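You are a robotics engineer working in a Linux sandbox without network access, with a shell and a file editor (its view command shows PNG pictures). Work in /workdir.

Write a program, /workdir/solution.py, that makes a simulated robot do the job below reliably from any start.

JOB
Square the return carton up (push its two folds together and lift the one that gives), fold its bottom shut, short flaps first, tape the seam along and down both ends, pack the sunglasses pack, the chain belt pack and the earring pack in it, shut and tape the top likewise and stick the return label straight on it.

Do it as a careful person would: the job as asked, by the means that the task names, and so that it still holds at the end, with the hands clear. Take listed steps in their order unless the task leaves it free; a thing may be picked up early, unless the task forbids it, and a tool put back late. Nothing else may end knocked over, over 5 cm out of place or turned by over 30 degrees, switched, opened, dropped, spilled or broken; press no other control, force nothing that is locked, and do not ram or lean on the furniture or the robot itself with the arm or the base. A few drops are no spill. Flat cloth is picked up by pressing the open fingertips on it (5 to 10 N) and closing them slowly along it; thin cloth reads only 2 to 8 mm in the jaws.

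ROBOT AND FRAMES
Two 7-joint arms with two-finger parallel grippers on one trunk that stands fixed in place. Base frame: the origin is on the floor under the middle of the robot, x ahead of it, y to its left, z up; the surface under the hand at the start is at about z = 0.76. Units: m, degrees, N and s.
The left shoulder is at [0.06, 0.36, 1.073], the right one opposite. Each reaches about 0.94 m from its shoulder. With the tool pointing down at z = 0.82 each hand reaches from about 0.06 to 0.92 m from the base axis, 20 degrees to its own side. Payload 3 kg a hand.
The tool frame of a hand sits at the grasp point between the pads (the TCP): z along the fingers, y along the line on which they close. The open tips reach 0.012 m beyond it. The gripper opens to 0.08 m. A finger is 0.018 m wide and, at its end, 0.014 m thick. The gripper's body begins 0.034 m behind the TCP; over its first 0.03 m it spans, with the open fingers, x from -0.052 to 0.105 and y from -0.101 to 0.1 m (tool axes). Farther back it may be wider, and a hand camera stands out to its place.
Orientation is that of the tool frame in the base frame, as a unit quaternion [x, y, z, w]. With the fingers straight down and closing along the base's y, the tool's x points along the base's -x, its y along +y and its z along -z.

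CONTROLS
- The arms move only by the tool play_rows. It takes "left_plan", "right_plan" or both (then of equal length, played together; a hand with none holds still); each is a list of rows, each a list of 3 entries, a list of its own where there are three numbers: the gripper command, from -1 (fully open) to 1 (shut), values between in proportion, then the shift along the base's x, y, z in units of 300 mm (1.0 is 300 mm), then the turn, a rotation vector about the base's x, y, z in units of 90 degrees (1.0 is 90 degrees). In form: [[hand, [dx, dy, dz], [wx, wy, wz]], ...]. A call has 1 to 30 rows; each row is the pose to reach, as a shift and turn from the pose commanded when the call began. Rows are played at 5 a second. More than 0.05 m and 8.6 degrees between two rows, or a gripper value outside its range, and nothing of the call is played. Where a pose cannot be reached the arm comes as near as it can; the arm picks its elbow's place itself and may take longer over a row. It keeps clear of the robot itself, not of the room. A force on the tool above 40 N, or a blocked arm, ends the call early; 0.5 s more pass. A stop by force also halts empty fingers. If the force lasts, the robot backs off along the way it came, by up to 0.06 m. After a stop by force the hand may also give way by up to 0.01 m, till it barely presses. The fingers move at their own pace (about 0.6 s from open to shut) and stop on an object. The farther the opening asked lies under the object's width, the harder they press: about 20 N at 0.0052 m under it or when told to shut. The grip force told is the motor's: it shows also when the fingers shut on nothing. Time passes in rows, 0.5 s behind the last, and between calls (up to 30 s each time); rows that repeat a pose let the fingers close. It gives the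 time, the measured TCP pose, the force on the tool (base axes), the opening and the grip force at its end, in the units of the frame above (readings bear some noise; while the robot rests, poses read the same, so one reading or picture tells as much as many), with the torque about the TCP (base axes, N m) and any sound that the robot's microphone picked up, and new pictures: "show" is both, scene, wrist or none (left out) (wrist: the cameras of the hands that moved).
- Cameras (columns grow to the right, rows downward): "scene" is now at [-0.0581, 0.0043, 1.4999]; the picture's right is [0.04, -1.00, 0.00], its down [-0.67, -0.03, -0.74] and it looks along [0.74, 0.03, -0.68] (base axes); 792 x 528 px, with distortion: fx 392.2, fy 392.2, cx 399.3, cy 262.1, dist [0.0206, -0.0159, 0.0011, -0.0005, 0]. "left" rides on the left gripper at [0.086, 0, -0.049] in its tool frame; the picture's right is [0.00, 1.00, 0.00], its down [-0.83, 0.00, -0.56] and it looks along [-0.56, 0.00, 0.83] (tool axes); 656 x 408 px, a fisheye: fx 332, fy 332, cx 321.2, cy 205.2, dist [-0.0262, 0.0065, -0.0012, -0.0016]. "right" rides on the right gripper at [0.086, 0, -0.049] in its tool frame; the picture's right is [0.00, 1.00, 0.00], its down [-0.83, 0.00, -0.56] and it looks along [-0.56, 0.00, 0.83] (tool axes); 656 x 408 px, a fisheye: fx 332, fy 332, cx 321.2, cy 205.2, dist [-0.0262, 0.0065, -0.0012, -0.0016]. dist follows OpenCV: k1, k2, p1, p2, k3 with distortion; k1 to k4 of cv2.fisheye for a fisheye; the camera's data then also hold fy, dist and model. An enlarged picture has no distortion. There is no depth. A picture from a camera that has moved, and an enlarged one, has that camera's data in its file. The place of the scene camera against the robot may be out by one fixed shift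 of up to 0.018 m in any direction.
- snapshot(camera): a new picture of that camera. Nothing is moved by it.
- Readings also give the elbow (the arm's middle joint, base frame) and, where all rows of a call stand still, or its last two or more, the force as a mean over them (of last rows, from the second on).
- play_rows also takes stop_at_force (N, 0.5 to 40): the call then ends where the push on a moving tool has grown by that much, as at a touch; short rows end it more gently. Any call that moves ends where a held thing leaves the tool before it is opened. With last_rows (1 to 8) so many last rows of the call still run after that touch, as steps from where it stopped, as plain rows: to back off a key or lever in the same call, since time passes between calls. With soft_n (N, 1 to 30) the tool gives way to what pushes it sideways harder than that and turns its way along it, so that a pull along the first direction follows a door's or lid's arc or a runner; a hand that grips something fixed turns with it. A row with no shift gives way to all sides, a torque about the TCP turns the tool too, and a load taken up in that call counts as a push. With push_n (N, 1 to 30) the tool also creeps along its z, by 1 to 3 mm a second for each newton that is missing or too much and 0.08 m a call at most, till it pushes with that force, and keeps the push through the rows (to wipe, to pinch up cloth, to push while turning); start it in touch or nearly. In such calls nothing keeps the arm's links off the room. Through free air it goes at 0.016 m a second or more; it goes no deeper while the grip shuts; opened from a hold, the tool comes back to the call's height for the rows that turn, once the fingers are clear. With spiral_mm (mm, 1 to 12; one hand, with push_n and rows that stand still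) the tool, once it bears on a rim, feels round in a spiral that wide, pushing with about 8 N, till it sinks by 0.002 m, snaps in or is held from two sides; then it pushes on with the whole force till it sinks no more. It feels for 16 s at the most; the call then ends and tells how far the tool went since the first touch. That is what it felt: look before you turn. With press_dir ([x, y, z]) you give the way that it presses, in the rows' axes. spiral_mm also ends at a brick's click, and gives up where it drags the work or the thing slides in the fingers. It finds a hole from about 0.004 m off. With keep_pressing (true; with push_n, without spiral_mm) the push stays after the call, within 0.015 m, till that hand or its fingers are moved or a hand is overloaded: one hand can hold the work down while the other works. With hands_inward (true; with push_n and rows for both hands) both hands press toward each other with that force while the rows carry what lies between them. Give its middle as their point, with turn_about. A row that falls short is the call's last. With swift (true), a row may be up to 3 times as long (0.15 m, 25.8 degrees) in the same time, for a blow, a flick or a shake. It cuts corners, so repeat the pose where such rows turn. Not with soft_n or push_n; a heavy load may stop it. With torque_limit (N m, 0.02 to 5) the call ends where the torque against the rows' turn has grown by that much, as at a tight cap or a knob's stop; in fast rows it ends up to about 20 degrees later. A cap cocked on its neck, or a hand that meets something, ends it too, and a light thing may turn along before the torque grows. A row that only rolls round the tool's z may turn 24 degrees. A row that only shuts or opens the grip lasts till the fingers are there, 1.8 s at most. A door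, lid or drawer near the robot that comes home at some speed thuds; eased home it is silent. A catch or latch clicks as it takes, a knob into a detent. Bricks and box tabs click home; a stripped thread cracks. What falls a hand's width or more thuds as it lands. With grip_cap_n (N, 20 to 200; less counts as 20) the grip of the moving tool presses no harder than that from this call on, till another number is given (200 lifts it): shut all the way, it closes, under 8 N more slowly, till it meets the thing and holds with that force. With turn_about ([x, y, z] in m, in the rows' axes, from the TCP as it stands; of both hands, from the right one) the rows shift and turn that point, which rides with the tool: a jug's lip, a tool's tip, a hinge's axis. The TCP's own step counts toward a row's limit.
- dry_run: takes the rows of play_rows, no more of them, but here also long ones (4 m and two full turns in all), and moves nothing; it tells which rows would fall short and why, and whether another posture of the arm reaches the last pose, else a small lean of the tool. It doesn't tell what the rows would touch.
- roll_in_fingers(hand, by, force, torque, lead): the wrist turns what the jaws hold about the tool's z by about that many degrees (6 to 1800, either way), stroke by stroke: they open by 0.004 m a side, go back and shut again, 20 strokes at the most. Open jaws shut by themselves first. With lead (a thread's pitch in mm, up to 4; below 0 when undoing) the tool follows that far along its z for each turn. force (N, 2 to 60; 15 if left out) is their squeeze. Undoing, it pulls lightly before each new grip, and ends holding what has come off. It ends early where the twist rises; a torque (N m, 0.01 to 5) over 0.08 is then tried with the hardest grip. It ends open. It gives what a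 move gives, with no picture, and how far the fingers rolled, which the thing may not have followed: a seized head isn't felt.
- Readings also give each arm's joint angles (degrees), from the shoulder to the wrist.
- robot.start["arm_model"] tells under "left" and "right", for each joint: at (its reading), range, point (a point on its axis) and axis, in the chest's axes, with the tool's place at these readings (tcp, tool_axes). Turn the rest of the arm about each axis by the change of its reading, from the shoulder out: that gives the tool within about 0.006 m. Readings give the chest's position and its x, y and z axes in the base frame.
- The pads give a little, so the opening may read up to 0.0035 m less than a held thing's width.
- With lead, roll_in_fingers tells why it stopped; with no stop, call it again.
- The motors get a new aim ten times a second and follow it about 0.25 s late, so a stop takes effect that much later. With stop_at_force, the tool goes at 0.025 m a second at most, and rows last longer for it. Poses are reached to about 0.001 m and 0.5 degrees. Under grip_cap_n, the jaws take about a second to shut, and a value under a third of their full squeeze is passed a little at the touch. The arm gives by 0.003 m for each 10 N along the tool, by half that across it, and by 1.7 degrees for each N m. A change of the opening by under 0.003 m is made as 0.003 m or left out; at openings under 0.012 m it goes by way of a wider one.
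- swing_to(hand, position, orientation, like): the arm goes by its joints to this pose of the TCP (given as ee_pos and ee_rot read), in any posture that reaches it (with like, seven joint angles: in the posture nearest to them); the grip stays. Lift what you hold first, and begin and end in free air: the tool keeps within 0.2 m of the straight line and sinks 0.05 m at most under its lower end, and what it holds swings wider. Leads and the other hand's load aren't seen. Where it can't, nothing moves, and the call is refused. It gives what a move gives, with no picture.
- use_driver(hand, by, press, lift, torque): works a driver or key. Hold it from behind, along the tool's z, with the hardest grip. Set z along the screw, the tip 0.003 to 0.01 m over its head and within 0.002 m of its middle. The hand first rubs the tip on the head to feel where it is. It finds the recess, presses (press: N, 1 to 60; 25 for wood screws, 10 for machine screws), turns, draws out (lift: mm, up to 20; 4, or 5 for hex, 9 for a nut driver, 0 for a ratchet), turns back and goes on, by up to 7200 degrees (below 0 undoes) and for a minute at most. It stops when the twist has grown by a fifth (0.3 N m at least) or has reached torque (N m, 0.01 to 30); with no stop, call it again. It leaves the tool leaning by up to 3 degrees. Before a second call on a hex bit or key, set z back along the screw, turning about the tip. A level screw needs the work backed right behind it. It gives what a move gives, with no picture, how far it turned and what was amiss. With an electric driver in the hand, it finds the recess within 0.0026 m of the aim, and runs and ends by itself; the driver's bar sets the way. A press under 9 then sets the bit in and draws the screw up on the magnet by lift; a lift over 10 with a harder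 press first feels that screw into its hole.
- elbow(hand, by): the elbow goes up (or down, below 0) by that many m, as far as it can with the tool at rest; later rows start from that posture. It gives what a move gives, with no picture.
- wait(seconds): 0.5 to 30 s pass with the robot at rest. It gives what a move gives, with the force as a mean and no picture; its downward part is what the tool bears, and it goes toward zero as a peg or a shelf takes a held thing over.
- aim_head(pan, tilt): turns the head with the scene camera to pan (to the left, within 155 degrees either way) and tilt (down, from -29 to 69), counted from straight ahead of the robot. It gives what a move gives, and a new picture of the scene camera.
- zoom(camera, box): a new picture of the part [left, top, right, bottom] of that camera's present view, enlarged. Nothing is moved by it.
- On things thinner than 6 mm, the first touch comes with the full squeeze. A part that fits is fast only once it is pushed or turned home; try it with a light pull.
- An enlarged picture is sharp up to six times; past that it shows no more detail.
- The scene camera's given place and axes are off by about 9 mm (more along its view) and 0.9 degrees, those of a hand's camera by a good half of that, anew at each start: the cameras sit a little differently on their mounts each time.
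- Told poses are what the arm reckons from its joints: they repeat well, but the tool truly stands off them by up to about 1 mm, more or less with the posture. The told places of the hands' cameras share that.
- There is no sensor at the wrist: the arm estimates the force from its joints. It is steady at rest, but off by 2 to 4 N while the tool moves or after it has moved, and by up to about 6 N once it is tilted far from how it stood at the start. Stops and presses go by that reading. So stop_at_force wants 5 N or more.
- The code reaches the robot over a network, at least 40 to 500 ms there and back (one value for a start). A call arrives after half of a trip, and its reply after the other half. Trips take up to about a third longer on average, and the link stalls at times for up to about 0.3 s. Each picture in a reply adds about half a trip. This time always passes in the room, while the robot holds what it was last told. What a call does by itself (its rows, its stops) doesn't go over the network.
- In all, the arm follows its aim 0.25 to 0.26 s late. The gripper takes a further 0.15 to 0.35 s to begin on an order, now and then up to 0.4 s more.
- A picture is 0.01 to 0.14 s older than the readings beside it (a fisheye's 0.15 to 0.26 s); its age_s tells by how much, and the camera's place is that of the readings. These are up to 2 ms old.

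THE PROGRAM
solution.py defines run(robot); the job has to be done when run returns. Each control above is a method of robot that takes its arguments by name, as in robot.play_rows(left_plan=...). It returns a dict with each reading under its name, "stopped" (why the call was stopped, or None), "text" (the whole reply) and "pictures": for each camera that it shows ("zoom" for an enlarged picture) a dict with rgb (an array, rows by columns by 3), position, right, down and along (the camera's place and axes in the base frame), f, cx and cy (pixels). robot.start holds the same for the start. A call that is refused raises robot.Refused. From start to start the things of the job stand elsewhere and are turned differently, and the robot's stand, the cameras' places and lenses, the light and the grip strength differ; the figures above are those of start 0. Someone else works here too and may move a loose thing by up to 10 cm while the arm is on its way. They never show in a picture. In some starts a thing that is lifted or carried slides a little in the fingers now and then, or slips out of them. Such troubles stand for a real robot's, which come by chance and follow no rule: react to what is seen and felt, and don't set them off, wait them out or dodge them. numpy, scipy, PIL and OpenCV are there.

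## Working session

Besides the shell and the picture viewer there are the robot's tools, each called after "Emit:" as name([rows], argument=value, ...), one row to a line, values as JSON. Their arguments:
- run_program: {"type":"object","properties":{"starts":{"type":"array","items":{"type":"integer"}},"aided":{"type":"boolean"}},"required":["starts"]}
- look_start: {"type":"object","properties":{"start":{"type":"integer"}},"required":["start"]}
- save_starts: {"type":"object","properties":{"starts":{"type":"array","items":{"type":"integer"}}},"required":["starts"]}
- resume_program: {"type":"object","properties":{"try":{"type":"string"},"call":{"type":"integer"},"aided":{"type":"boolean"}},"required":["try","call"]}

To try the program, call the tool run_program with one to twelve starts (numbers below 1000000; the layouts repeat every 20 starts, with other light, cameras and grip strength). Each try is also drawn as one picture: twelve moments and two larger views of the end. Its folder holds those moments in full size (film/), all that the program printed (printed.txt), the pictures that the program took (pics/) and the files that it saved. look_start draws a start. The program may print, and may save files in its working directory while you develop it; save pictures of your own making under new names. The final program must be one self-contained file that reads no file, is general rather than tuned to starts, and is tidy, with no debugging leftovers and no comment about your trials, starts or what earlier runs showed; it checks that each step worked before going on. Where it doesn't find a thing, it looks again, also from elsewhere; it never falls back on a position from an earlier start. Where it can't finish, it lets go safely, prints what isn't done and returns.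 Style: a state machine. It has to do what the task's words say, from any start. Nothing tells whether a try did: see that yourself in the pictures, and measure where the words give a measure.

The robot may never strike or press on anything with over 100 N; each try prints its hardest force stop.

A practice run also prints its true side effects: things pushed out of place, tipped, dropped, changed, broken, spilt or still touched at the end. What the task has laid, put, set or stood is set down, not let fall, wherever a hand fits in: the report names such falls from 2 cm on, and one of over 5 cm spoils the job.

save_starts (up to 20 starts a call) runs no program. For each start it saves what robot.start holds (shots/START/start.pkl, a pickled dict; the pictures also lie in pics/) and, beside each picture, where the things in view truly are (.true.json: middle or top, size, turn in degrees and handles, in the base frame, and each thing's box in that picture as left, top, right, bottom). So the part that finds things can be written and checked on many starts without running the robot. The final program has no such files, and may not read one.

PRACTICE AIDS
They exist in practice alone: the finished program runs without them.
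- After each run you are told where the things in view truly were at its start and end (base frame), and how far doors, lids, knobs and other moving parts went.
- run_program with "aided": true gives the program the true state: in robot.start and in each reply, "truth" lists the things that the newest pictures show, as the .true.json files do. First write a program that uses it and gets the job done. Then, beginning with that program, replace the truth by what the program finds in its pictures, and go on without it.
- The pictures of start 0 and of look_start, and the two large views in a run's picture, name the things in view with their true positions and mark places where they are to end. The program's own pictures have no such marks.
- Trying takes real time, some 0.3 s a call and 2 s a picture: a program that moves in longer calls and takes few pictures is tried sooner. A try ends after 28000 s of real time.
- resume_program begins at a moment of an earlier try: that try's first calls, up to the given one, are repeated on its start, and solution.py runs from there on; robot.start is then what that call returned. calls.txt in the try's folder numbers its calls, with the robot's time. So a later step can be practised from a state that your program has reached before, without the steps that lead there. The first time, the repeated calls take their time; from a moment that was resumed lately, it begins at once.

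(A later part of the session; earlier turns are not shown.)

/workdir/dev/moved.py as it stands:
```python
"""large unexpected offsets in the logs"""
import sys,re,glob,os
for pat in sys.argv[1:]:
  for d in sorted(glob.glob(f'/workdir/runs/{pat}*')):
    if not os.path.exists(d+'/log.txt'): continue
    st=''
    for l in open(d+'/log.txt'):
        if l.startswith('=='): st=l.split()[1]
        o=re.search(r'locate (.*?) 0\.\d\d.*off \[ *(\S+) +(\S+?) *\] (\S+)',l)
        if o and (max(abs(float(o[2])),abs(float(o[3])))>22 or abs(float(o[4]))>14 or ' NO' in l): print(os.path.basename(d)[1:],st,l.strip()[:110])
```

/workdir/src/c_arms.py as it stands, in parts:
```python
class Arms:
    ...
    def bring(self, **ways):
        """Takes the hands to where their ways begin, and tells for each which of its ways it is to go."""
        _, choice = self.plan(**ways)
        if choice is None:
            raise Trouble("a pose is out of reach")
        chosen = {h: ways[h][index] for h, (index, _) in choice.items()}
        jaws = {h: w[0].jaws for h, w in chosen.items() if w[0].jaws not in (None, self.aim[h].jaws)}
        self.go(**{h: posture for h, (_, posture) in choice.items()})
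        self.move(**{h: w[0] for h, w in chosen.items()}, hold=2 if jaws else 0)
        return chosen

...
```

```bash
cd /workdir; awk '/^== spread/{p=1} p' runs/066_start60/log.txt | grep -v "locate\|^Trouble" | cut -c1-150 | head -50; for r in 066_start62 066_start75 065_start50; do echo $r; grep -B2 -A4 "Trouble in spread" runs/$r/log.txt | grep -v locate | cut -c1-120; done
```

```text
== spread call 230 t=476.5 rt=1306
== spread call 244 t=502.7 rt=1345
   at spread:1637>both:1454>move:300
== review call 255 t=524.3 rt=1368
== spread call 277 t=535.6 rt=1409
== spread call 289 t=564.7 rt=1438
== pack call 289 t=564.7 rt=1438
== pack call 302 t=584.7 rt=1467
   ! stopped 311 play_rows stopped in row 4 (left hand): the force on the tool passed its limit at 40 N (the readings are from after the stop); the co
   at pack:1811>shove:1419>move:300
== review call 311 t=601.1 rt=1486
   at review:1336>let_go:1330>move:300
== review call 313 t=605.1 rt=1491
   at review:1336>let_go:1330>move:300
== review call 315 t=607.8 rt=1493
   at review:1336>let_go:1330>move:300
== review call 317 t=610.1 rt=1495
   at review:1336>let_go:1330>move:300
== review call 319 t=612.3 rt=1497
   at review:1336>let_go:1330>move:300
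== review call 321 t=614.5 rt=1499
   at review:1336>let_go:1330>move:300
== review call 323 t=616.9 rt=1501
   at review:1336>let_go:1330>move:300
== review call 325 t=619.3 rt=1503
   at review:1336>let_go:1330>move:300
== review call 327 t=621.6 rt=1506
== pack call 348 t=630.9 rt=1546
== pack call 361 t=658.3 rt=1571
== pack call 374 t=678.9 rt=1598
   ! stopped 383 play_rows stopped in row 6 (left hand): the force on the tool passed its limit at 40 N (the readings are from after the stop); the co
   at pack:1811>shove:1419>move:300
== give_up call 383 t=691.2 rt=1613
Not done: pack the sunglasses; pack the chain belt; pack the earring; fold the top shut; tape the top; stick the label on
== END ['pack the sunglasses', 'pack the chain belt', 'pack the earring', 'fold the top shut', 'tape the top', 'stick the label on'] call 387 t=699.7 
066_start62
   at spread:1637>both:1454>move:300
Trouble in spread: the left hand fell short
== review call 240 t=467.4 rt=1329
   at review:1336>let_go:1330>move:300
Trouble in review: the left hand fell short
== review call 242 t=470.6 rt=1332
066_start75
   at spread:1637>both:1454>move:300
Trouble in spread: the left hand fell short
== review call 448 t=915.9 rt=2048
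   at review:1336>let_go:1330>move:300
Trouble in review: the left hand fell short
== review call 450 t=919.5 rt=2052
065_start50
   at spread:1625>both:1442>move:300
Trouble in spread: the left hand fell short
== review call 250 t=449.3 rt=886
```

```bash
cd /workdir; grep -c . /tmp/fake_move.txt; grep "FAIL\| -[0-9]*[lr]\|arms" /tmp/fake_move.txt | sed 's/a pose is out of reach/OOR/g; s/t=[0-9]* n=[0-9]* //' | cut -c1-230; grep -B1 -A12 "61 N" runs/066_start67/log.txt | cut -c1-140 | head -24
```

```text
60
22 s=48 ['gun@check_gun[-7  7]-7'] pack.t FAIL OOR pack:1817>approach:1228>bring:353
23 s=51 ['flat@square[6 5]21', 'cart@hold_shut[-4 -6]21', 'gun@check_gun[ 3 -6]7'] align.b -26l6
24 s=15 ['cart@turn_round[ 3 -8]-28'] turn_round.b FAIL OOR turn_round:1530>carry:1488>approach:1228 | turn_round.b FAIL OOR turn_round:1530>carry:1488>approach:1228
25 s=48 ['flat@make_room[6 0]-8', 'cart@check_square[3 9]17', 'gun@run_gun[1 9]25'] pack.t FAIL OOR pack:1817>approach:1228>bring:353
28 s=44 ['cart@check_square[6 2]23', 'gun@run_gun[4 5]-17'] run_gun.t -3rb | run_gun.t -3rb
29 s=48 ['flat@make_room[-8  0]-14', 'cart@fold_short[-5  4]-29', 'gun@run_gun[ 2 -8]29'] fold_short.b -1rb | pack.t FAIL OOR pack:1817>approach:1228>bring:353 | review.t -15l4
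30 s=50 ['flat@make_room[-5  2]6', 'gun@check_gun[-4 -3]28'] pack.t FAIL OOR pack:1817>approach:1228>bring:353
32 s=45 ['flat@make_room[-6 -3]-11', 'gun@run_gun[-7 -6]-29'] run_gun.b -27r6 | run_gun.t -27r6 | run_gun.t -27r6
33 s=44 ['gun@run_gun[5 4]-29', 'cart@turn_round[-7 -1]-6'] run_gun.b -28r6 | run_gun.b -28r6 | run_gun.t -28r6 | run_gun.t -28r6
34 s=33 ['flat@make_room[ 4 -4]9', 'gun@check_gun[ 7 -7]25', 'cart@spread[ 5 -6]-29'] fold_short.t FAIL OOR fold_short:1565>approach:1228>bring:353 | review.t FAIL the left hand fell short review:1336>let_go:1330>move:300
35 s=16 ['cart@fold_long[-9  3]19', 'gun@run_gun[ 7 -1]-30'] run_gun.b FAIL OOR rg:74>run_gun:1673>approach:1228 | review.b FAIL the right hand fell short review:1336>let_go:1330>move:300
36 s=46 ['flat@make_room[-8  6]-6', 'cart@check_flip[-8  2]-14', 'gun@run_gun[ 7 -6]26'] pack.t FAIL OOR pack:1817>approach:1228>bring:353
37 s=55 ['flat@square[-2 -6]-3', 'gun@check_gun[-2  8]-26', 'cart@check_flip[-2  4]21'] pack.t FAIL OOR pack:1817>approach:1228>bring:353
40 s=44 ['gun@run_gun[-3 -4]-27'] run_gun.b -36r6 | run_gun.b -36r6 | run_gun.t -36r6 | run_gun.t -36r6
42 s=28 ['gun@check_gun[ 4 -7]15'] pack.t FAIL OOR pack:1811>shove:1413>bring:353 | pack.t FAIL OOR pack:1811>shove:1413>bring:353
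43 s=45 ['flat@make_room[9 1]5', 'gun@run_gun[-4  2]-11', 'cart@spread[6 6]-22'] run_gun.b -1r6 | run_gun.b -1r6 | fold_short.t -23r6 | run_gun.t -4r6 | run_gun.t -4r6
44 s=17 ['flat@square[0 7]28', 'cart@turn_round[ 3 -9]1'] turn_round.b FAIL the left hand fell short turn_round:1530>carry:1491>both:1454 | turn_round.b -71lb | review.b FAIL the left hand fell short review:1336>let_go:1328>move:3
45 s=48 ['gun@check_gun[5 2]12', 'cart@pack[-6  0]-23'] fold_short.t -33r6 | align.t -27r6
47 s=35 ['gun@check_gun[-4 -3]3', 'cart@align[-4 -5]-28'] align.t FAIL OOR align:1511>carry:1488>approach:1228 | align.t FAIL OOR align:1511>carry:1488>approach:1228
48 s=47 ['gun@run_gun[-7  1]-19', 'cart@flip[ 1 -8]-2'] pack.t FAIL OOR pack:1817>approach:1228>bring:353
49 s=48 ['cart@fold_short[  2 -10]1', 'gun@run_gun[ 6 -5]-8'] pack.t FAIL OOR pack:1817>approach:1228>bring:353
50 s=31 ['gun@run_gun[-6 -4]-8', 'cart@pack[4 7]-14'] fold_short.t FAIL OOR fold_short:1565>approach:1228>bring:353 | fold_short.t FAIL OOR fold_short:1565>approach:1228>bring:353
51 s=33 ['gun@run_gun[-8  5]5', 'cart@pack[ 0 -7]-15'] fold_long.t FAIL OOR fold_long:1608>approach:1228>bring:353 | review.t -10l4 | fold_long.t FAIL OOR fold_long:1608>approach:1228>bring:353
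54 s=47 ['flat@make_room[-5 -1]5', 'gun@run_gun[4 8]-7', 'cart@spread[-2  8]27'] run_gun.b -4rb | run_gun.b -5rb | spread.t -6arms | run_gun.t -1rb | run_gun.t -1rb
56 s=46 ['flat@make_room[ 9 -1]3', 'cart@align[-8 -5]-26', 'gun@check_gun[-2  8]-10'] align.b -25rb
57 s=27 [] pack.t FAIL OOR pack:1811>shove:1413>bring:353 | review.t -13l4 | pack.t FAIL OOR pack:1811>shove:1413>bring:353
62 s=46 ['gun@run_gun[ 2 -5]-17', 'cart@spread[6 5]7'] run_gun.b -6rb | run_gun.b -24rb | run_gun.t -2rb | run_gun.t -2rb
66 s=36 ['flat@square[-5 -5]21', 'gun@run_gun[-3  5]-15', 'cart@fold_long[ 6 -8]-10'] align.t FAIL OOR align:1511>carry:1488>approach:1228 | align.t FAIL OOR align:1511>carry:1488>approach:1228
67 s=13 ['flat@make_room[-6 -1]6', 'cart@align[ 4 -8]28'] align.b FAIL OOR align:1511>carry:1488>approach:1228 | align.b FAIL OOR align:1511>carry:1488>approach:1228
68 s=50 ['cart@turn_round[-7  4]9', 'gun@check_gun[6 4]-17'] pack.t FAIL OOR pack:1817>approach:1228>bring:353
70 s=11 ['cart@fold_long[ 1 -6]-29', 'gun@review[6 2]-11'] align.b FAIL OOR align:1511>carry:1488>approach:1228 | align.b FAIL OOR align:1511>carry:1488>approach:1228
72 s=36 ['flat@make_room[1 6]13', 'gun@check_gun[ 1 -8]-26', 'cart@pack[-6 -8]-22'] fold_long.t FAIL OOR fold_long:1608>approach:1228>bring:353 | fold_long.t FAIL OOR fold_long:1608>approach:1228>bring:353
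73 s=7 ['flat@square[ 6 -1]-28', 'gun@review[ 5 -7]-25'] square.b FAIL OOR square:1467>approach:1228>bring:353 | square.b FAIL OOR square:1467>approach:1228>bring:353
77 s=35 ['flat@square[-3  6]-7', 'cart@spread[-5  1]-28'] pack.t -5l4 | fold_short.t FAIL OOR fold_short:1565>approach:1228>bring:353 | fold_short.t FAIL OOR fold_short:1565>approach:1228>bring:353
79 s=5 ['flat@make_room[ 5 -2]-25'] make_room.b FAIL OOR make_room:1444>approach:1228>bring:353 | make_room.b FAIL OOR make_room:1444>approach:1228>bring:353
    193 locate gun 0.56 [ 0.656 -0.493] 7 off [-0. -0.] -0 err [-1.3 -0.3] -0.1
   ! stopped 207 play_rows stopped in row 5 (right hand): the force on the tool passed its limit at 61 N (the readings are from after the st
   at run_gun:1688>set_down:1382>move:300
Trouble in run_gun: stopped in row 5 (right hand): the force on the tool passed its limit at 61 N (the readings are from after the stop); th
== review call 207 t=421.5 rt=1224
   ! stopped 212 play_rows stopped in row 5 (right hand): the force on the tool passed its limit at 50 N (the readings are from after the st
   at review:1336>let_go:1324>set_down:1382>move:300
Trouble in review: stopped in row 5 (right hand): the force on the tool passed its limit at 50 N (the readings are from after the stop); the
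== review call 212 t=428.9 rt=1243
    227 locate carton 0.51 [ 0.594 -0.168] 111 off [1. 1.] 1 [ 0 88 88 88 73] err [ 0.8 -0.6] 0.5 Bb=90 LW=90 Lb=90
    230 locate label 0.63 [0.694 0.291] -3 off [-0. -0.] -0 err [1.2 0. ] -0.3
    233 locate gun 0.53 [ 0.656 -0.493] 7 off [0. 0.] -0 
    236 locate sunglasses 0.59 [0.723 0.138] 14 off [-1. -0.] -0 err [0.2 0.4] -0.4
    239 locate chain belt 0.63 [0.49 0.11] -52 off [-0.  0.] -0 err [0.3 0.3] -0.9
    242 locate earring 0.56 [0.51  0.247] 79 off [-0. -0.] 0 err [0.6 0.2] 0.2
== check_gun call 242 t=452.6 rt=1318
```

```bash
cd /workdir; python3 dev/moved.py 066 | cut -c1-140; grep -i -B1 -A1 "moved\|someone" runs/053_start9/log.txt runs/058_start21/log.txt | cut -c1-170 | head -12; g(){ grep -E "^($2) " runs/$1/joints.txt | sed 's/F\[[^]]*\]//g; s/play_rows/p/; s/, / /g' | cut -c1-190; }; g 066_start60 '25[2-8]|31[1-5]'; g 066_start62 '23[7-9]|24[0-3]';  grep "locate carton" runs/066_start60/log.txt | awk '$1>235' | cut -c1-100
```

```text
66_start60 pack 302 locate sunglasses 0.52 [0.82  0.106] -25 off [2. 7.] 28 err [-1.4  0.4] 0.4
66_start60 review 333 locate carton 0.57 [ 0.63  -0.112] 49 off [-9. 34.] -22 [  0 -46 -47 -35 -35] err [-0.9 -1.6] 1.0 Lt=-47
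66_start60 pack 374 locate sunglasses 0.49 [0.821 0.11 ] -41 off [-1.  3.] 15 err [-1.6  1.2] 1.4
66_start68 check_gun 514 locate gun 0.54 [ 0.685 -0.589] 9 off [82. 13.] 0 err [-1.7  0.7] 0.3
66_start68 review 530 locate carton 0.51 [ 0.505 -0.18 ] 111 off [-22.  78.] 1 [ 0 88 88 90 90] err [-0.7  0.7] 0.4
runs/053_start9/log.txt-    see carton [ 0.544 -0.228] 70 tilt 90 off [-17. -35.] -1.0 z 0.812 Bb=90 Bt=-36 Fb=90 Ft=-34 LW=90 Lb=90 Lt=-46 Rb=90 Rt=-40
runs/053_start9/log.txt:   MOVED carton (0.039428902414577215, 1.0000000000000044)
runs/053_start9/log.txt-    see carton [ 0.544 -0.228] 70 tilt 90 off [0. 0.] 0.0 z 0.812 Bb=90 Bt=-36 Fb=90 Ft=-34 LW=90 Lb=90 Lt=-46 Rb=90 Rt=-40
--
runs/058_start21/log.txt-    128 in_hand 1 0.49 [ 1.000e-03 -2.000e-03  2.524e+00]
runs/058_start21/log.txt:   refused swing_to it found no way there; nothing moved
runs/058_start21/log.txt-== check_gun call 141 t=341.1 rt=675
--
runs/058_start21/log.txt-    172 in_hand 1 0.49 [ 0.000e+00 -1.000e-03  1.862e+00]
runs/058_start21/log.txt:   refused swing_to it found no way there; nothing moved
runs/058_start21/log.txt-== check_gun call 185 t=439.9 rt=867
--
255 p 524.3 | l [ 0.581 -0.127  0.992]  o60.0/0 q[-4.4 39.9 58.4 100.8 -63.5 47.5 63.3] | r [ 0.696 -0.168  0.987]  o60.0/0 q[24.4 30.1 -11.4 87.5 11.9 71.6 -151.1] 
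256 wait 525.5 | l [ 0.581 -0.126  0.992]  o60.0/0 q[-4.5 39.8 58.3 100.9 -63.6 47.3 63.4] | r [ 0.696 -0.167  0.987]  o60.0/0 q[24.4 30.2 -11.3 87.5 11.9 71.6 -151.1] 
257 p 528.0 | l [ 0.563 -0.12   1.153]  o60.0/0 q[-12.4 28.2 70.8 95.5 -47.3 59.3 52.0] | r [ 0.704 -0.169  1.151]  o60.0/0 q[21.6 29.4 -10.1 64.4 9.8 95.1 -148.1] 
258 swing_to 531.1 | l [0.467 0.432 1.27 ]  o60.0/0 q[-9.8 -25.0 -0.2 115.0 0.0 89.9 -0.1] | r [ 0.704 -0.169  1.151]  o60.0/0 q[21.6 29.4 -10.1 64.4 9.8 95.1 -148.1] 
311 p 601.1 | l [0.821 0.11  0.814]  o65.6/0 q[25.8 71.7 -8.9 42.9 -10.6 65.6 -87.1] | r [ 0.741 -0.182  1.018]  o60.0/0 q[1.3 38.1 17.5 71.1 -5.3 80.3 -143.6] 
312 wait 602.4 | l [0.821 0.11  0.814]  o65.6/0 q[25.8 71.7 -8.9 43.0 -10.7 65.5 -87.1] | r [ 0.741 -0.182  1.018]  o60.0/0 q[1.3 38.1 17.5 71.1 -5.3 80.3 -143.6] 
313 p 605.1 | l [0.816 0.097 0.976]  o66.0/0 q[26.7 61.5 -8.4 37.8 -11.0 80.6 -90.1] | r [ 0.747 -0.185  1.163]  o60.0/0 q[8.5 52.2 15.5 23.7 -6.8 112.7 -144.2] 
314 wait 606.3 | l [0.815 0.097 0.976]  o66.0/0 q[26.7 61.5 -8.4 37.8 -11.0 80.7 -90.1] | r [ 0.746 -0.185  1.163]  o60.0/0 q[8.4 52.0 15.5 24.2 -6.7 112.5 -144.2] 
315 p 607.8 | l [0.808 0.086 1.019]  o66.0/0 q[28.2 63.0 -11.4 29.2 -8.0 87.6 -91.3] | r [ 0.746 -0.185  1.163]  o60.0/0 q[8.3 51.6 15.5 25.0 -6.7 112.2 -144.1] 
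240 p 467.4 | l [ 0.544 -0.15   0.991]  o60.0/0 q[4.3 33.2 49.9 103.3 -56.1 42.9 63.2] | r [ 0.659 -0.192  0.987]  o60.0/0 q[40.0 24.8 -29.8 99.3 18.5 68.8 -156.5] 
241 wait 468.5 | l [ 0.544 -0.15   0.991]  o60.0/0 q[4.3 33.2 49.9 103.4 -56.2 42.8 63.3] | r [ 0.659 -0.192  0.987]  o60.0/0 q[40.0 24.9 -29.8 99.2 18.5 68.9 -156.5] 
242 p 470.6 | l [ 0.526 -0.144  1.098]  o60.0/0 q[-3.2 23.2 59.6 102.9 -43.9 49.8 55.0] | r [ 0.666 -0.196  1.111]  o60.0/0 q[37.6 20.5 -29.3 86.2 14.7 84.7 -153.2] 
243 wait 471.7 | l [ 0.526 -0.144  1.097]  o60.0/0 q[-3.2 23.2 59.6 102.9 -43.9 49.8 55.0] | r [ 0.666 -0.196  1.111]  o60.0/0 q[37.6 20.6 -29.3 86.2 14.8 84.7 -153.2] 
    238 locate carton 0.58 [ 0.644 -0.148] 71 off [0. 0.] -0 [-1  0  1  1  0] err [0.5 0.2] -0.3 LW=
    244 locate carton 0.58 [ 0.642 -0.148] 71 off [-1.  0.] -0 [  0 -47 -47   1   0] err [ 0.1 -0.6]
    254 locate carton 0.58 [ 0.642 -0.148] 71 off [-1.  0.] 0 [  0 -46 -47   1   0] err [-0.5 -0.5] 
    262 locate carton 0.60 [ 0.641 -0.148] 71 off [-1. -0.] 0 [  0 -46 -47   2  -1] err [-1.1 -0.8] 
    283 locate carton 0.58 [ 0.642 -0.148] 71 off [1. 0.] -0 [  0 -47 -47   1   0] err [-0.4 -0.5] -
    289 locate carton 0.58 [ 0.639 -0.146] 71 off [-3.  2.] 0 [  0 -46 -47 -34 -36] err [-0.3  0.1] 
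    333 locate carton 0.57 [ 0.63  -0.112] 49 off [-9. 34.] -22 [  0 -46 -47 -35 -35] err [-0.9 -1.6
```

```bash
cd /workdir && wc -l src/*.py && cat src/h_job.py
```

```text
  148 src/a_geom.py
   90 src/b_chain.py
  215 src/c_arms.py
  251 src/d_ways.py
  233 src/e_view.py
   62 src/f_shapes.py
  157 src/g_eyes.py
  751 src/h_job.py
 1907 total


Carried = collections.namedtuple("Carried", "name grip above")


class Job:
    """The states of the job. Each does its step, checks it, and names the state that follows."""

    CHECKS = {"square": "make_room", "run_gun": "check_gun", "fetch_gun": "check_gun", "right_gun": "check_gun",
              "flip": "check_flip", "smooth": "check_label"}

    def __init__(self, robot):
        self.arms = Arms(robot)
        self.eyes = Eyes(self.arms)
        self.at = self.eyes.at
        self.end, self.interrupted = "bottom", None
        self.slots, self.carried = {}, {}
        self.place = self.brink = self.gun_home = None
        self.todo = ["square the carton up", "fold the bottom shut", "tape the bottom", *(f"pack the {name}" for name in PACKS),
                     "fold the top shut", "tape the top", "stick the label on"]

    @property
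    def box(self):
        return self.at["carton"]

    @property
    def rim(self):
        return RIM[self.end]

    @property
    def top(self):
        return self.rim + CARD / 2

    def tick(self, step):
        self.todo = [other for other in self.todo if other != step]

    def within(self, way):
        return [self.box * pose for pose in way]

    # Keeping track of the things

    def expect(self, pose=None, short=None, long=None):
        """Notes how the carton and its flaps should stand now, and keeps the arms' ways clear of them."""
        eyes = self.eyes
        if pose:
            self.at["carton"] = placed(*pose.p[:2], pose.yaw % 180)
        eyes.angles = np.array([was if now is None else now for was, now in zip(eyes.angles, (short, short, long, long))], float)
        ends = np.abs([Flap(out, self.rim).at(angle, FLAP, 0) for out, angle in zip(OUTS, eyes.angles)])
        for name, pair in (("short flaps", ends[:2]), ("long flaps", ends[2:])):
            self.arms.obstacles[name] = self.box, np.max([*pair, (LENGTH / 2, WIDTH / 2, self.rim)], 0) + 0.003

    def see(self, name, flaps=()):
        """Where the thing is now; of the carton, these flaps are looked for at any angle."""
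        if not self.eyes.look(name, flaps):
            raise Trouble(f"the {name} is not where it was")
        if name == "carton":
            self.expect()
        return self.at[name]

    def stays(self):
        """Whether the carton is still in its place. A look past the arms doesn't tell that place any better."""
        was = self.box
        if self.see("carton").near(was, 0.012, 5):
            self.expect(was)
            return True
        return False

    def approach(self, name, ways):
        """Brings the hands to a thing and looks again; gives their ways, fitted to where the thing then is."""
        for _ in range(4):
            was = self.at[name]
            chosen = self.arms.bring(**ways())
            now = self.see(name)
            if now.near(was, 0.015, 6):
                return {h: [now * was.inv() * pose for pose in way] for h, way in chosen.items()}
        raise Trouble(f"the {name} does not stay in its place")

    def peer(self, height, **sights):
        """The views of the hands' cameras, each from about so far out of its target and above it."""
        self.arms.bring(**self.arms.first(({h: [[viewpoint(target, turn(Z, aside) @ out, share * height)]] for h, (target, out) in sights.items()}
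                                           for share in (1, 0.85, 0.7) for aside in (0, -25, 25, -60, 60)), 0))
        return self.eyes.glance(*sights)

    def circle(self, height, **targets):
        """The views of the hands' cameras from two sides of their targets."""
        return [view for side in (-65, 65) for view in self.peer(height, **{
            h: (target, 0.2 * heading(azimuth(self.arms.chains[h].shoulder - target) + side)) for h, target in targets.items()})]

    def search(self, name, fallen=False):
        """Looks for a thing where it was; failing that from other sides, and all over the table. True if it is found."""
        eyes, h, flaps = self.eyes, self.nearer(name), range(4) if name == "carton" else ()
        found = not fallen and eyes.look(name, flaps)
        if not found and name in PACKS and self.end == "top":
            self.arms.park("left")
            found = self.packed(name, self.peer(0.4, right=(self.box.p, -0.06 * Y)))
            self.arms.park("right")
        if not found:
            views = self.circle(0.44, **{h: grounded(self.at[name]).p})
            self.arms.park(h)
            views += eyes.take(self.at[name].p, 0.35)
            found = eyes.recover(name, views) and eyes.locate(name, views, flaps)
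        if name == "carton":
            self.expect()
        return bool(found)

    def nearer(self, name):
        return "right" if name == "gun" or self.at[name].p[1] < self.place[1] + 0.06 else "left"

    def around(self, but=None):
        """What the hands have to keep clear of when they come down to the table."""
        things = [(self.at[name], np.multiply(self.eyes.sizes[name], (0.5, 0.5, 1))) for name in PACKS if name in self.at and name != but]
        things += [(self.at["label"] * placed(0.0145, 0, 0, -FEEDER), (0.0715, 0.06, FEEDER + 0.001))]
        if "carton" in self.at:
            things += [self.arms.obstacles["short flaps"], self.arms.obstacles["long flaps"]]
        if but == "gun":
            return things + [self.arms.obstacles["behind"]]
        return things + [(grounded(self.at["gun"]) * placed(*middle, 0, 0), size) for middle, size in GUN_BLOCKS]

    def survey(self):
        arms, eyes = self.arms, self.eyes

        def find(name, height, turns):
            merit, shape = eyes.anywhere(name, hands, Pose(Z * height), turns)
            eyes.accept(name, shape)
            return merit

        self.at.clear()
        arms.obstacles["table"] = placed(0.9, 0, 0), (0.6, 1.2, FEEDER)
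        arms.park(*SIDES)
        hands, flat_turns = eyes.glance(*SIDES), range(-132, -47, 7)
        find("flat carton", 0, flat_turns)
        middle = self.at["flat carton"].p
        scene = eyes.take(middle, 0.55, [])
        hands += self.circle(0.34, left=middle + 0.16 * Y, right=middle - 0.12 * Y)
        find("flat carton", 0, flat_turns)
        eyes.calibrate(hands)
        if eyes.locate("flat carton", hands) < SURE:
            raise Trouble("the flat carton is not found")
        merits = {"label": find("label", FEEDER, range(-60, 61, 12)), "gun": find("gun", GUN_HEIGHT, range(-40, 61, 8)),
                  **{name: find(name, 0, range(-90, 90, 12)) for name in PACKS}}
        x, y = self.at["flat carton"].p[:2]
        self.place, self.brink = (x - np.interp(x, (0.5, 0.66), (-0.02, 0.045)), y + 0.05), x - 0.13
        arms.obstacles["behind"] = placed(x + 0.6, -0.3, 0), (0.4, 0.6, 0.28)
        for name in (name for name, merit in merits.items() if merit < SURE):
            if not self.search(name, fallen=True):
                raise Trouble(f"the {name} is not found")
        eyes.calibrate(scene + hands)
        self.gun_home = self.at["gun"]
        return "make_room"

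    # Getting over a trouble

    def let_go(self):
        """Puts back what the hands carry and takes them away from the work. Gives the names of things that have fallen."""
        arms, fallen = self.arms, []
        arms.call("wait", seconds=0.5)
        arms.settle(*SIDES)
        for h, (name, grip, above) in list(self.carried.items()):
            if not arms.holds(h):
                self.unload(h)
                if name != "label":
                    self.at[name] = self.at[name].shifted((arms.aim[h].p - self.at[name].p) * (X + Y))
                    fallen.append(name)
                continue
            arms.move(**{h: arms.aim[h].shifted(Z * 0.12)}, step=0.02)
            if name != "label":
                arms.go(**{h: above})
                self.set_down(h, grip)
        free = [h for h in SIDES if h not in self.carried]
        low = [h for h in free if arms.aim[h].p[2] < TABLE + 0.3]
        for h in filter(arms.holds, low):
            arms.move(**{h: arms.aim[h].shifted(Z * 0.016).opened(min(0.08, arms.opening(h) + 0.03))}, step=0.004, hold=3, feel=True)
        if low:
            arms.move(**{h: [arms.aim[h].back(0.045), arms.aim[h].back(0.045).shifted(Z * 0.12)] for h in low}, step=0.02, feel=True)
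        arms.park(*free)
        return fallen

    def review(self):
        """Finds out anew where everything is, before the step that was interrupted is taken up again."""
        fallen = self.let_go()
        if self.interrupted != "survey":
            for name in sorted(self.at, key=lambda name: "carton" not in name):
                if name != "label" or self.interrupted not in ("stick", "smooth", "check_label"):
                    self.search(name, name in fallen)
        return self.CHECKS.get(self.interrupted, self.interrupted)

    def give_up(self):
        with contextlib.suppress(Trouble, self.arms.robot.Refused):
            self.let_go()
        print("Not done:", "; ".join(self.todo))

    # Loose things: the packs and the tape gun

    def loose(self, name):
        return Loose.gun(round(self.at[name].R[2, 2])) if name == "gun" else Loose.pack(self.eyes.sizes[name])

    def graspable(self, name, grip):
        """Whether a grip is in reach and keeps the hand clear of the thing's neighbours."""
        stretch = np.linalg.norm(grip.back(0.21).p - self.arms.chains[self.nearer(name)].shoulder)
        return stretch < REACH and distance(grip * HAND_HULL, self.around(name)).min() > 0.005

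    def pickings(self, name):
        """The ways to grip a thing; those of the best kind if there are any."""
        grips = [grounded(self.at[name]) * grip for grip in self.loose(name).grips]
        kinds = [[[grip.shifted(Z * 0.12), grip] for grip in kind if self.graspable(name, grip)] for kind in (grips[:2], grips[2:])]
        return kinds[0] or kinds[1]

    def pick(self, h, name, grip, jaws):
        """Comes down on a thing and grips it; notes the way back, should it have to be put down again."""
        arms, above = self.arms, self.arms.joints(h)
        arms.move(**{h: grip.shifted(Z * 0.03)}, step=0.03)
        arms.move(**{h: grip}, step=0.012, hold=1)
        self.carried[h] = Carried(name, arms.aim[h], above)
        arms.load[h] = grip.inv() * grounded(self.at[name]) * self.loose(name).outline
        arms.grip(**{h: jaws}, hold=4)
        self.feel(h)

    def feel(self, h):
        if not self.arms.holds(h):
            raise Trouble(f"the {self.carried[h].name} is not in the fingers")

    def set_down(self, h, grip):
        arms = self.arms
        self.feel(h)
        arms.move(**{h: grip.shifted(Z * 0.025).opened(None)}, step=0.02, spin=5)
        arms.move(**{h: grip.shifted(Z * 0.002).opened(None)}, step=0.006, hold=1)
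        arms.grip(**{h: self.carried[h].grip.jaws}, hold=3)
        self.unload(h)
        arms.move(**{h: arms.aim[h].shifted(Z * 0.12)}, step=0.03)

    def unload(self, h):
        del self.carried[h]
        self.arms.load[h] = np.zeros((0, 3))

    def shove(self, name):
        """Slides a thing, with the fingertips on it, to where the hand has room to grip it."""
        arms, h, loose, start, others = self.arms, self.nearer(name), self.loose(name), grounded(self.at[name]), self.around(name)

        def room(frames, points):
            return distance(np.array([frame * points for frame in frames]), others).min(1)

        def stretch(hand):
            return np.linalg.norm(hand.back(0.21).p - arms.chains[h].shoulder)

        shifts = itertools.product(np.linspace(-0.09, 0.03, 9), np.linspace(-0.075, 0.075, 11), loose.turns)
        goals = [placed(*(start.p[:2] + [x, y]), start.yaw + a) for x, y, a in shifts
                 if x >= 0 or start.p[0] + x > self.brink + loose.size[0] / 2]
        free = np.minimum(room(goals, loose.outline), room([start.toward(goal, 0.5) for goal in goals], loose.outline) + 0.005)
        grips = [np.minimum(room(goals, grip * HAND_HULL), [REACH - stretch(goal * grip) for goal in goals]) for grip in loose.grips[:2]]
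        worth = np.minimum(np.minimum(free, np.max(grips, 0)), 0.016)
        goal = goals[np.argmax(worth - [np.dot(start.gap(goal), (0.04, 0.00006)) for goal in goals])]
        hands = [loose.pressed(yaw, lean) for yaw in range(0, 360, 30) for lean in (0, -18, 18)]
        clear = [room([start.toward(goal, share) for share in (0, 0.5, 1)], hand * HAND_HULL).min() for hand in hands]
        hands = [hand for hand, free in zip(hands, clear) if free >= min(0.005, max(clear))]
        hands = sorted(hands, key=lambda hand: max(REACH, stretch(start * hand)) - 0.1 * hand.jaws + 0.02 * abs(hand.R[2, 0]))[:12]
        stages = (start, 0.12), (start, 0.02), (start, 0.006), (start, 0), (goal, 0), (goal, 0.1)
        way = arms.bring(**arms.first({h: [[(frame * hand).shifted(Z * up) for frame, up in stages]]} for hand in hands))[h]
        if not grounded(self.see(name)).near(start, 0.006, 4):
            return
        arms.move(**{h: way[1]}, step=0.03)
        arms.move(**{h: way[2]}, step=0.005)
        arms.move(**{h: way[3]}, step=0.001, hold=1)
        arms.move(**{h: way[3:4] * 3 + way[4:5]}, step=0.01, spin=4, hold=1, push_n=9, press_dir=[0, 0, -1])
        arms.move(**{h: way[5]}, step=0.03)
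        self.at[name] = goal * start.inv() * self.at[name]
        self.see(name)

    # Squaring the carton up, and moving it

    def make_room(self):
        """Slides the flat carton to where the hands can come down beside its folds."""
        arms, flat, level = self.arms, self.at["flat carton"], Pose(0 * Z)
        hull = np.concatenate([*(squaring_way(h, level, level)[2] * HAND_HULL for h in SIDES), FLAT_HULL])
        farthest = max((flat * FLAT_HULL)[:, 0].max(), flat.p[0] + 0.16, 0.63) + 0.001
        places = [placed(x, flat.p[1] + y, yaw) for x in np.clip(flat.p[0] + np.linspace(-0.04, 0.03, 8), 0.44, 0.7)
                  for y in np.linspace(-0.06, 0.06, 13) for yaw in range(-110, -67, 3)]
        places = [flat, *(place for place in places if (place * FLAT_HULL)[:, 0].max() < farthest)]
        room = distance(np.array([place * hull for place in places]), self.around()).min(1)
        k = 1 + np.argmax(np.minimum(room[1:], 0.022) - [np.dot(flat.gap(place), (0.05, 0.0001)) for place in places[1:]])
        if room[0] > min(0.012, room[k] - 0.004) and 0.43 < flat.p[0] < 0.71:
            return "square"

        def ways():
            stages = (*((self.at["flat carton"], up) for up in (0.15, 0.025, 0.008)), (places[k], 0.008), (places[k], 0.1))
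            hands = {"left": touch(-0.135 * X, Z, leaning(heading(220), 15), heading(220), 0), "right": tip(0.135 * X, -Z, -Y, 0)}
            return {h: [[(frame * hands[h]).shifted(Z * up) for frame, up in stages]] for h in SIDES}

        way = self.approach("flat carton", ways)
< truncated lines 299-447 >
...holder(self.rim, -side, a) for a in (*range(60, 93, 4), 92)])]

        def ease(side):
            second = max((found[1] for found in arms.postures("right", pinch_ways("right", -side))), default=-math.inf)
            return rest(side) > 20, min(arms.plan(left=pinch_ways("left", side), right=holding(side))[0], second)

        def nip(h):
            arms.grip(**{h: 0}, hold=3)
            if not arms.holds(h):
                raise Trouble("the flap is not between the fingers")

        if self.eyes.angles[2:].min() > 28:
            self.tick(f"fold the {self.end} shut")
            return "align"
        first = max((Y, -Y), key=ease)
        way = self.approach("carton", lambda: {"left": pinch_ways("left", first), "right": holding(first)})
        self.both(way, 1, step=0.025)
        nip("left")
        arms.move(right=way["right"][2:], step=0.012)
        arms.move(left=way["left"][3:13], step=0.014, spin=6.5, hold=1)
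        arms.move(right=way["right"][0].shifted(Z * 0.01), step=0.03)
        way["right"] = arms.bring(right=pinch_ways("right", -first))["right"]
        arms.move(right=way["right"][1], step=0.025)
        nip("right")
        arms.move(right=way["right"][3:13], step=0.014, spin=6.5)
        self.both(way, slice(13, 21), step=0.014, spin=6.5)
        self.both(way, 21, hold=3)
        self.both(way, slice(22, 25), step=0.02, hold=1)
        self.both(way, slice(25, 32), step=0.014, spin=6.5, hold=1)
        self.both(way, slice(34, None), step=0.025)
        self.expect(short=SHUT, long=42)
        self.see("carton", (2, 3))
        return "fold_long"

    def spread(self):
        """Bends the top flaps outward, a pair at a time, so that the hand fits in."""
        upright = np.flatnonzero(self.eyes.angles > -22)
        if not len(upright):
            return "pack"
        pair, out, most, leans = ("short", X, 95, (22, 15)) if upright[0] < 2 else ("long", Y, 75, (25, 10))
        flaps = dict(zip(SIDES, (Flap(out, self.rim), Flap(-out, self.rim))))
        way = self.approach("carton", lambda: {
            h: [self.within(spread_way(flaps[h], most, lean, camera)) for camera in (1, -1)[:1 + (h == "left" and pair == "short")]]
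            for h, lean in zip(SIDES, leans)})
        self.both(way, slice(1, 3), step=0.02)
        self.both(way, slice(3, 10), step=0.012)
        self.both(way, slice(10, None), step=0.02)
        self.expect(**{pair: -most / 2})
        self.see("carton", (0, 1) if pair == "short" else (2, 3))
        return "spread"

    # Taping: a strip runs up the right end wall and along the seam past its middle; two strips make the seal

    def hold_shut(self):
        arms, rim = self.arms, self.rim
        way = [straddle(rim, 33, 0.06), straddle(rim, 33, 0.015), *(straddle(rim, angle) for angle in np.linspace(33, SHUT, 13)),
               straddle(rim, 90, 0.0015, 35), straddle(rim, 90, -0.0045, 35)]
        if self.aligned():
            way = self.approach("carton", lambda: {"left": both_rolls(self.within(way))})["left"]
        if not self.aligned():
            return "align"
        arms.move(left=way[1], step=0.025)
        arms.move(left=way[2:], step=0.008, hold=2)
        self.expect(None, SHUT, SHUT)
        return "run_gun"

    def gun_way(self, gun):
        """From above the lying gun down to it, up and over to the carton, and along the tape's path."""
        edge, r = -LENGTH / 2 - CARD, ROLLER_RADIUS
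        stations = [(edge - 0.07, 0.01, -55), (edge - 0.025, -0.057, -55), (edge - r + 0.007, -0.057, -55),
                    (edge - r + 0.007, -0.005, -55), (edge - r + 0.004, 0.008, -50), (edge - 0.005, r + 0.006, -35),
                    (edge + 0.012, r + 0.005, -25), (edge + 0.015, r - 0.004, -20), (0.015, r - 0.004, -20),
                    (0.012, 0.03, -35), (-0.04, 0.13, -45)]
        grip = gun * GUN_GRIP
        path = self.within([taping(self.top, *station) * GUN_GRIP for station in stations])
        lifted = grip.shifted(Z * 0.12)
        return [lifted.opened(0.05), grip, lifted, lifted.toward(path[0], 0.5).shifted(Z * 0.04), *path]

    def run_gun(self):
        arms = self.arms
        grip = self.approach("gun", lambda: {"right": [self.gun_way(self.at["gun"])]})["right"][1]
        if not self.at["gun"].near(self.gun_home, 0.03, 15):
            self.gun_home = self.at["gun"]
        self.todo.append("put the tape gun back")
        self.pick("right", "gun", grip, 0)
        way = self.gun_way(self.at["gun"])
        arms.move(right=way[2:6], step=0.02, spin=5)
        self.feel("right")
        arms.move(right=way[6], step=0.005, hold=2)
        arms.move(right=way[7], step=0.005)
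        arms.move(right=way[8:12], step=0.008, spin=4)
        arms.move(right=way[12], step=0.006, hold=1)
        arms.move(right=way[13:], step=0.015, spin=4)
        self.feel("right")
        arms.go(right=self.carried["right"].above)
        self.set_down("right", self.gun_home * GUN_GRIP)
        self.at["gun"] = self.gun_home
        arms.move(left=arms.aim["left"].shifted(Z * 0.07), step=0.02)
        return "check_gun"

    def check_gun(self):
        if not self.see("gun").near(self.gun_home, 0.025, 12):
            return "fetch_gun"
        self.tick("put the tape gun back")
        return "check_tape"

    def fetch_gun(self):
        """Takes the tape gun back from where it has fallen: by the usual grip if that can be had, else hanging by its tail."""
        arms, up = self.arms, round(self.at["gun"].R[2, 2])

        def level(gun):
            return [(gun * GUN_GRIP).shifted(Z * 0.12).opened(0.05), gun * GUN_GRIP]

        def hanging():
            return [[*way, way[1].shifted(Z * 0.33).opened(None)] for way in self.pickings("gun")]

        if not up:
            return "right_gun"
        if up > 0 and self.graspable("gun", self.at["gun"] * GUN_GRIP) and arms.plan(right=[level(self.at["gun"])])[0] > 3:
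            self.pick("right", "gun", self.approach("gun", lambda: {"right": [level(self.at["gun"])]})["right"][1], 0)
            arms.move(right=arms.aim["right"].shifted(Z * 0.12), step=0.02)
            way = arms.bring(right=[[pose.opened(None) for pose in level(self.gun_home)]])["right"]
        elif arms.plan(right=hanging())[0] > 0:
            _, grip, lifted = self.approach("gun", lambda: {"right": hanging()})["right"]
            self.pick("right", "gun", grip, 0)
            arms.move(right=lifted, step=0.015)
            arms.load["right"] = np.outer(np.linspace(0.05, 0.25, 5), -Z @ grip.R)
            roll = up * np.sign(grip.R[:, 0] @ self.at["gun"].R[:, 0])
            way = arms.bring(right=[[self.gun_home * pose for pose in laying_out(roll)]])["right"]
            arms.move(right=way[1:-1], step=0.015, spin=5)
        else:
            self.shove("gun")
            return "check_gun"
        self.set_down("right", way[-1])
        self.at["gun"] = self.gun_home
        return "check_gun"

    def right_gun(self):
        """Takes the tape gun that has come to stand on its edge by the roll, and lays it over at its place."""
        arms, gun, others = self.arms, self.at["gun"], self.around("gun")

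        def taking(grip):
            return {"right": [[(self.at["gun"] * grip).shifted(Z * 0.12), self.at["gun"] * grip]]}

        def leaving(grip, place):
            return {"right": [[place * pose for pose in righting(gun, grip)]]}

        def room(grip, place):
            own = np.concatenate([grip.shifted(gun.R[2] * up) * HAND_HULL for up in (0, 0.03, 0.06)]) + Z * GUN_HEIGHT
            hulls = np.concatenate([hand * HAND_HULL for hand in (gun * grip, place * righting(gun, grip)[6])])
            return min(distance(own, [(placed(*middle, 0, 0), size) for middle, size in GUN_BLOCKS[1:]]).min() + 0.005,
                       distance(hulls, others).min(), hulls[:, 2].min() - TABLE, 0.015)

        choices = [(on_roll(gun, pitch, roll), self.gun_home * placed(back, 0, yaw, 0))
                   for back in (0, -0.08) for yaw in (0, -25, 25) for pitch in (0, -20, 20, -40, 40, -60, 60) for roll in (1, -1)]
        for grip, place in sorted(choices, key=lambda choice: -room(*choice)):
            if arms.plan(**taking(grip))[0] > 3 and arms.plan(**leaving(grip, place))[0] > 3:
                break
        else:
            raise Trouble("the gun is out of reach")
        self.pick("right", "gun", self.approach("gun", lambda: taking(grip))["right"][1], 0)
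        arms.move(right=arms.aim["right"].shifted(Z * 0.12), step=0.02)
        way = arms.bring(**leaving(grip, place))["right"]
        arms.move(right=way[1], step=0.02)
        arms.move(right=way[2:7], step=0.008, spin=4, hold=1)
        arms.grip(right=0.08, hold=3)
        self.unload("right")
        self.at["gun"] = place
        arms.move(right=way[7:], step=0.008)
        return "check_gun"

    def check_tape(self):
        """Looks at the right end of the carton and along its seam."""
        eyes, wall = self.eyes, -LENGTH / 2 - CARD
        self.arms.park("left")
        views = self.peer(0.17, right=(self.box * (X * wall + Z * self.top), -0.17 * self.box.R[:, 0]))
        views += eyes.take(self.box * (Z * self.top), 0.26, ["left"])
        if not eyes.locate("carton", views, (2, 3)):
            raise Trouble("the carton is not where it was")
        if eyes.angles[2:].max() < 80:
            self.expect()
            return "hold_shut"
        self.expect(None, SHUT, SHUT)
        leg = [(wall - 0.003, 0, self.top - down) for down in (0.038, 0.014)]
        taped = eyes.taped(leg + [(x, 0, self.top + 0.003) for x in (-0.095, -0.05, 0, 0.05, 0.095)], views)
        if not taped[:5].all():
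            return "hold_shut"
        if not taped[5:].all():
            return "turn_round"
        self.tick(f"tape the {self.end}")
        return "flip" if self.end == "bottom" else "peel"

    # The packs

    def packed(self, name, views):
        """Whether a pack shows in the carton; if so, it counts as packed."""
        slot = self.eyes.inside(name, views)
        if slot is not None:
            self.slots[name] = slot
            self.tick(f"pack the {name}")
            del self.at[name]
        return slot is not None

    def pack(self):
        arms, waiting = self.arms, [name for name in PACKS if name not in self.slots]

        def layings(h, slot):
            return [self.within(laying(h, slot, camera)) for camera in (1, -1)]

        def ease(h, ways):
            return max((found[1] for found in arms.postures(h, ways)), default=-math.inf)

        if not waiting:
            arms.obstacles.pop("flaps", None)
            return "fold_short"
        name = waiting[0]
        arms.obstacles["flaps"] = self.box, (0.17, 0.13, 0.165)
        if not self.pickings(name):
            self.shove(name)
            return "pack"
        slots = [slot for slot in (1, -1) if slot not in self.slots.values()] or [0]
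        h, slot = max(itertools.product(SIDES, slots), key=lambda c: min(ease(c[0], self.pickings(name)), ease(c[0], layings(*c))))
        arms.park(SIDES[h == "left"])
        width = self.eyes.sizes[name][1]
        self.pick(h, name, self.approach(name, lambda: {h: self.pickings(name)})[h][1], width - 0.0035)
        arms.move(**{h: arms.aim[h].shifted(Z * 0.14)}, step=0.025)
        above, put = self.approach("carton", lambda: {h: layings(h, slot)})[h]
        arms.move(**{h: put.shifted(Z * 0.1)}, step=0.02)
        self.feel(h)
        if not arms.move(**{h: put}, step=0.008, feel=True, stop_at_force=10) and arms.aim[h].p[2] > TABLE + 0.085:
            raise Trouble(f"the {name} does not go in")
        arms.grip(**{h: width + 0.01}, hold=3)
        self.unload(h)
        arms.move(**{h: above}, step=0.02)
        self.see("carton")
        if not self.packed(name, self.eyes.glance(h)):
            self.search(name, fallen=True)
        return "pack"

    # The label

    def spot(self):
        return self.box * placed(0, 0.039, 180, self.top)

    def on_spot(self, way):
        return [self.spot() * pose for pose in way]

    def peel(self):
        arms = self.arms
        if self.carried:
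            return "stick"
        arms.park("right")
        way = self.approach("label", lambda: {
            "left": [[self.at["label"] * pose for pose in peeling(camera)] + self.on_spot(sticking(camera)) for camera in (1, -1)]})["left"]
        arms.move(left=way[1], step=0.025)
        arms.move(left=way[2:4], step=0.01, hold=1)
        self.carried["left"] = Carried("label", way[3], None)
        arms.grip(left=0, hold=3)
        self.feel("left")
        arms.move(left=way[4:7], step=0.01)
        self.feel("left")
        return "stick"

    def stick(self):
        """The left hand lays the label down, and the right one holds it while the left lets go."""
        arms = self.arms
        if not self.carried:
            return "check_label"
        camera = np.sign(self.carried["left"].grip.R[:, 0] @ self.at["label"].R[:, 1])
        arms.move(left=self.on_spot(sticking(camera))[0], step=0.025)
        arms.bring(right=[self.on_spot(smoothing())])
        if not self.stays():
            return "stick"
        self.feel("left")
        way, wipe = self.on_spot(sticking(camera)), self.on_spot(smoothing())
        arms.move(left=way[1], step=0.015)
        arms.move(left=way[2:], step=0.006)
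        arms.move(right=wipe[1], step=0.02)
        arms.move(right=wipe[2], step=0.006, hold=1)
        arms.move(left=way[-1].shifted(Z * 0.004).opened(0.014), hold=3)
        self.unload("left")
        arms.move(left=arms.aim["left"].shifted(self.spot().R @ [-0.05, 0, 0.005]), step=0.008)
        arms.move(left=arms.aim["left"].shifted(self.spot().R @ [-0.1, 0, 0.08]))
        arms.move(right=wipe[3:], step=0.008)
        return "check_label"

    def smooth(self):
        wipe = self.approach("carton", lambda: {"right": [self.on_spot(smoothing())]})["right"]
        self.arms.move(right=wipe[1], step=0.02)
        self.arms.move(right=wipe[2:], step=0.008)
        return "check_label"

    def check_label(self):
        self.arms.park("left")
        views = self.peer(0.25, right=(self.spot().p, -0.08 * Y))
        self.arms.park("right")
        self.see("carton")
        paper = self.eyes.paper(self.spot(), views + self.eyes.take(self.spot().p, 0.16, []))
        if paper is None:
            return "smooth"
        if abs(paper[2]) < 8:
            self.tick("stick the label on")
        return "give_up" if self.todo else None


def run(robot):
    job, state, visits = Job(robot), "survey", collections.Counter()
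    while state:
        stage = state, job.end, len(job.slots)
        visits[stage] += 1
        try:
            state = getattr(job, state if visits[stage] <= PATIENCE else "give_up")()
        except (Trouble, robot.Refused) as trouble:
            print(f"Trouble in {state}: {trouble}")
            job.interrupted, state = job.interrupted if state == "review" else state, "review"
```

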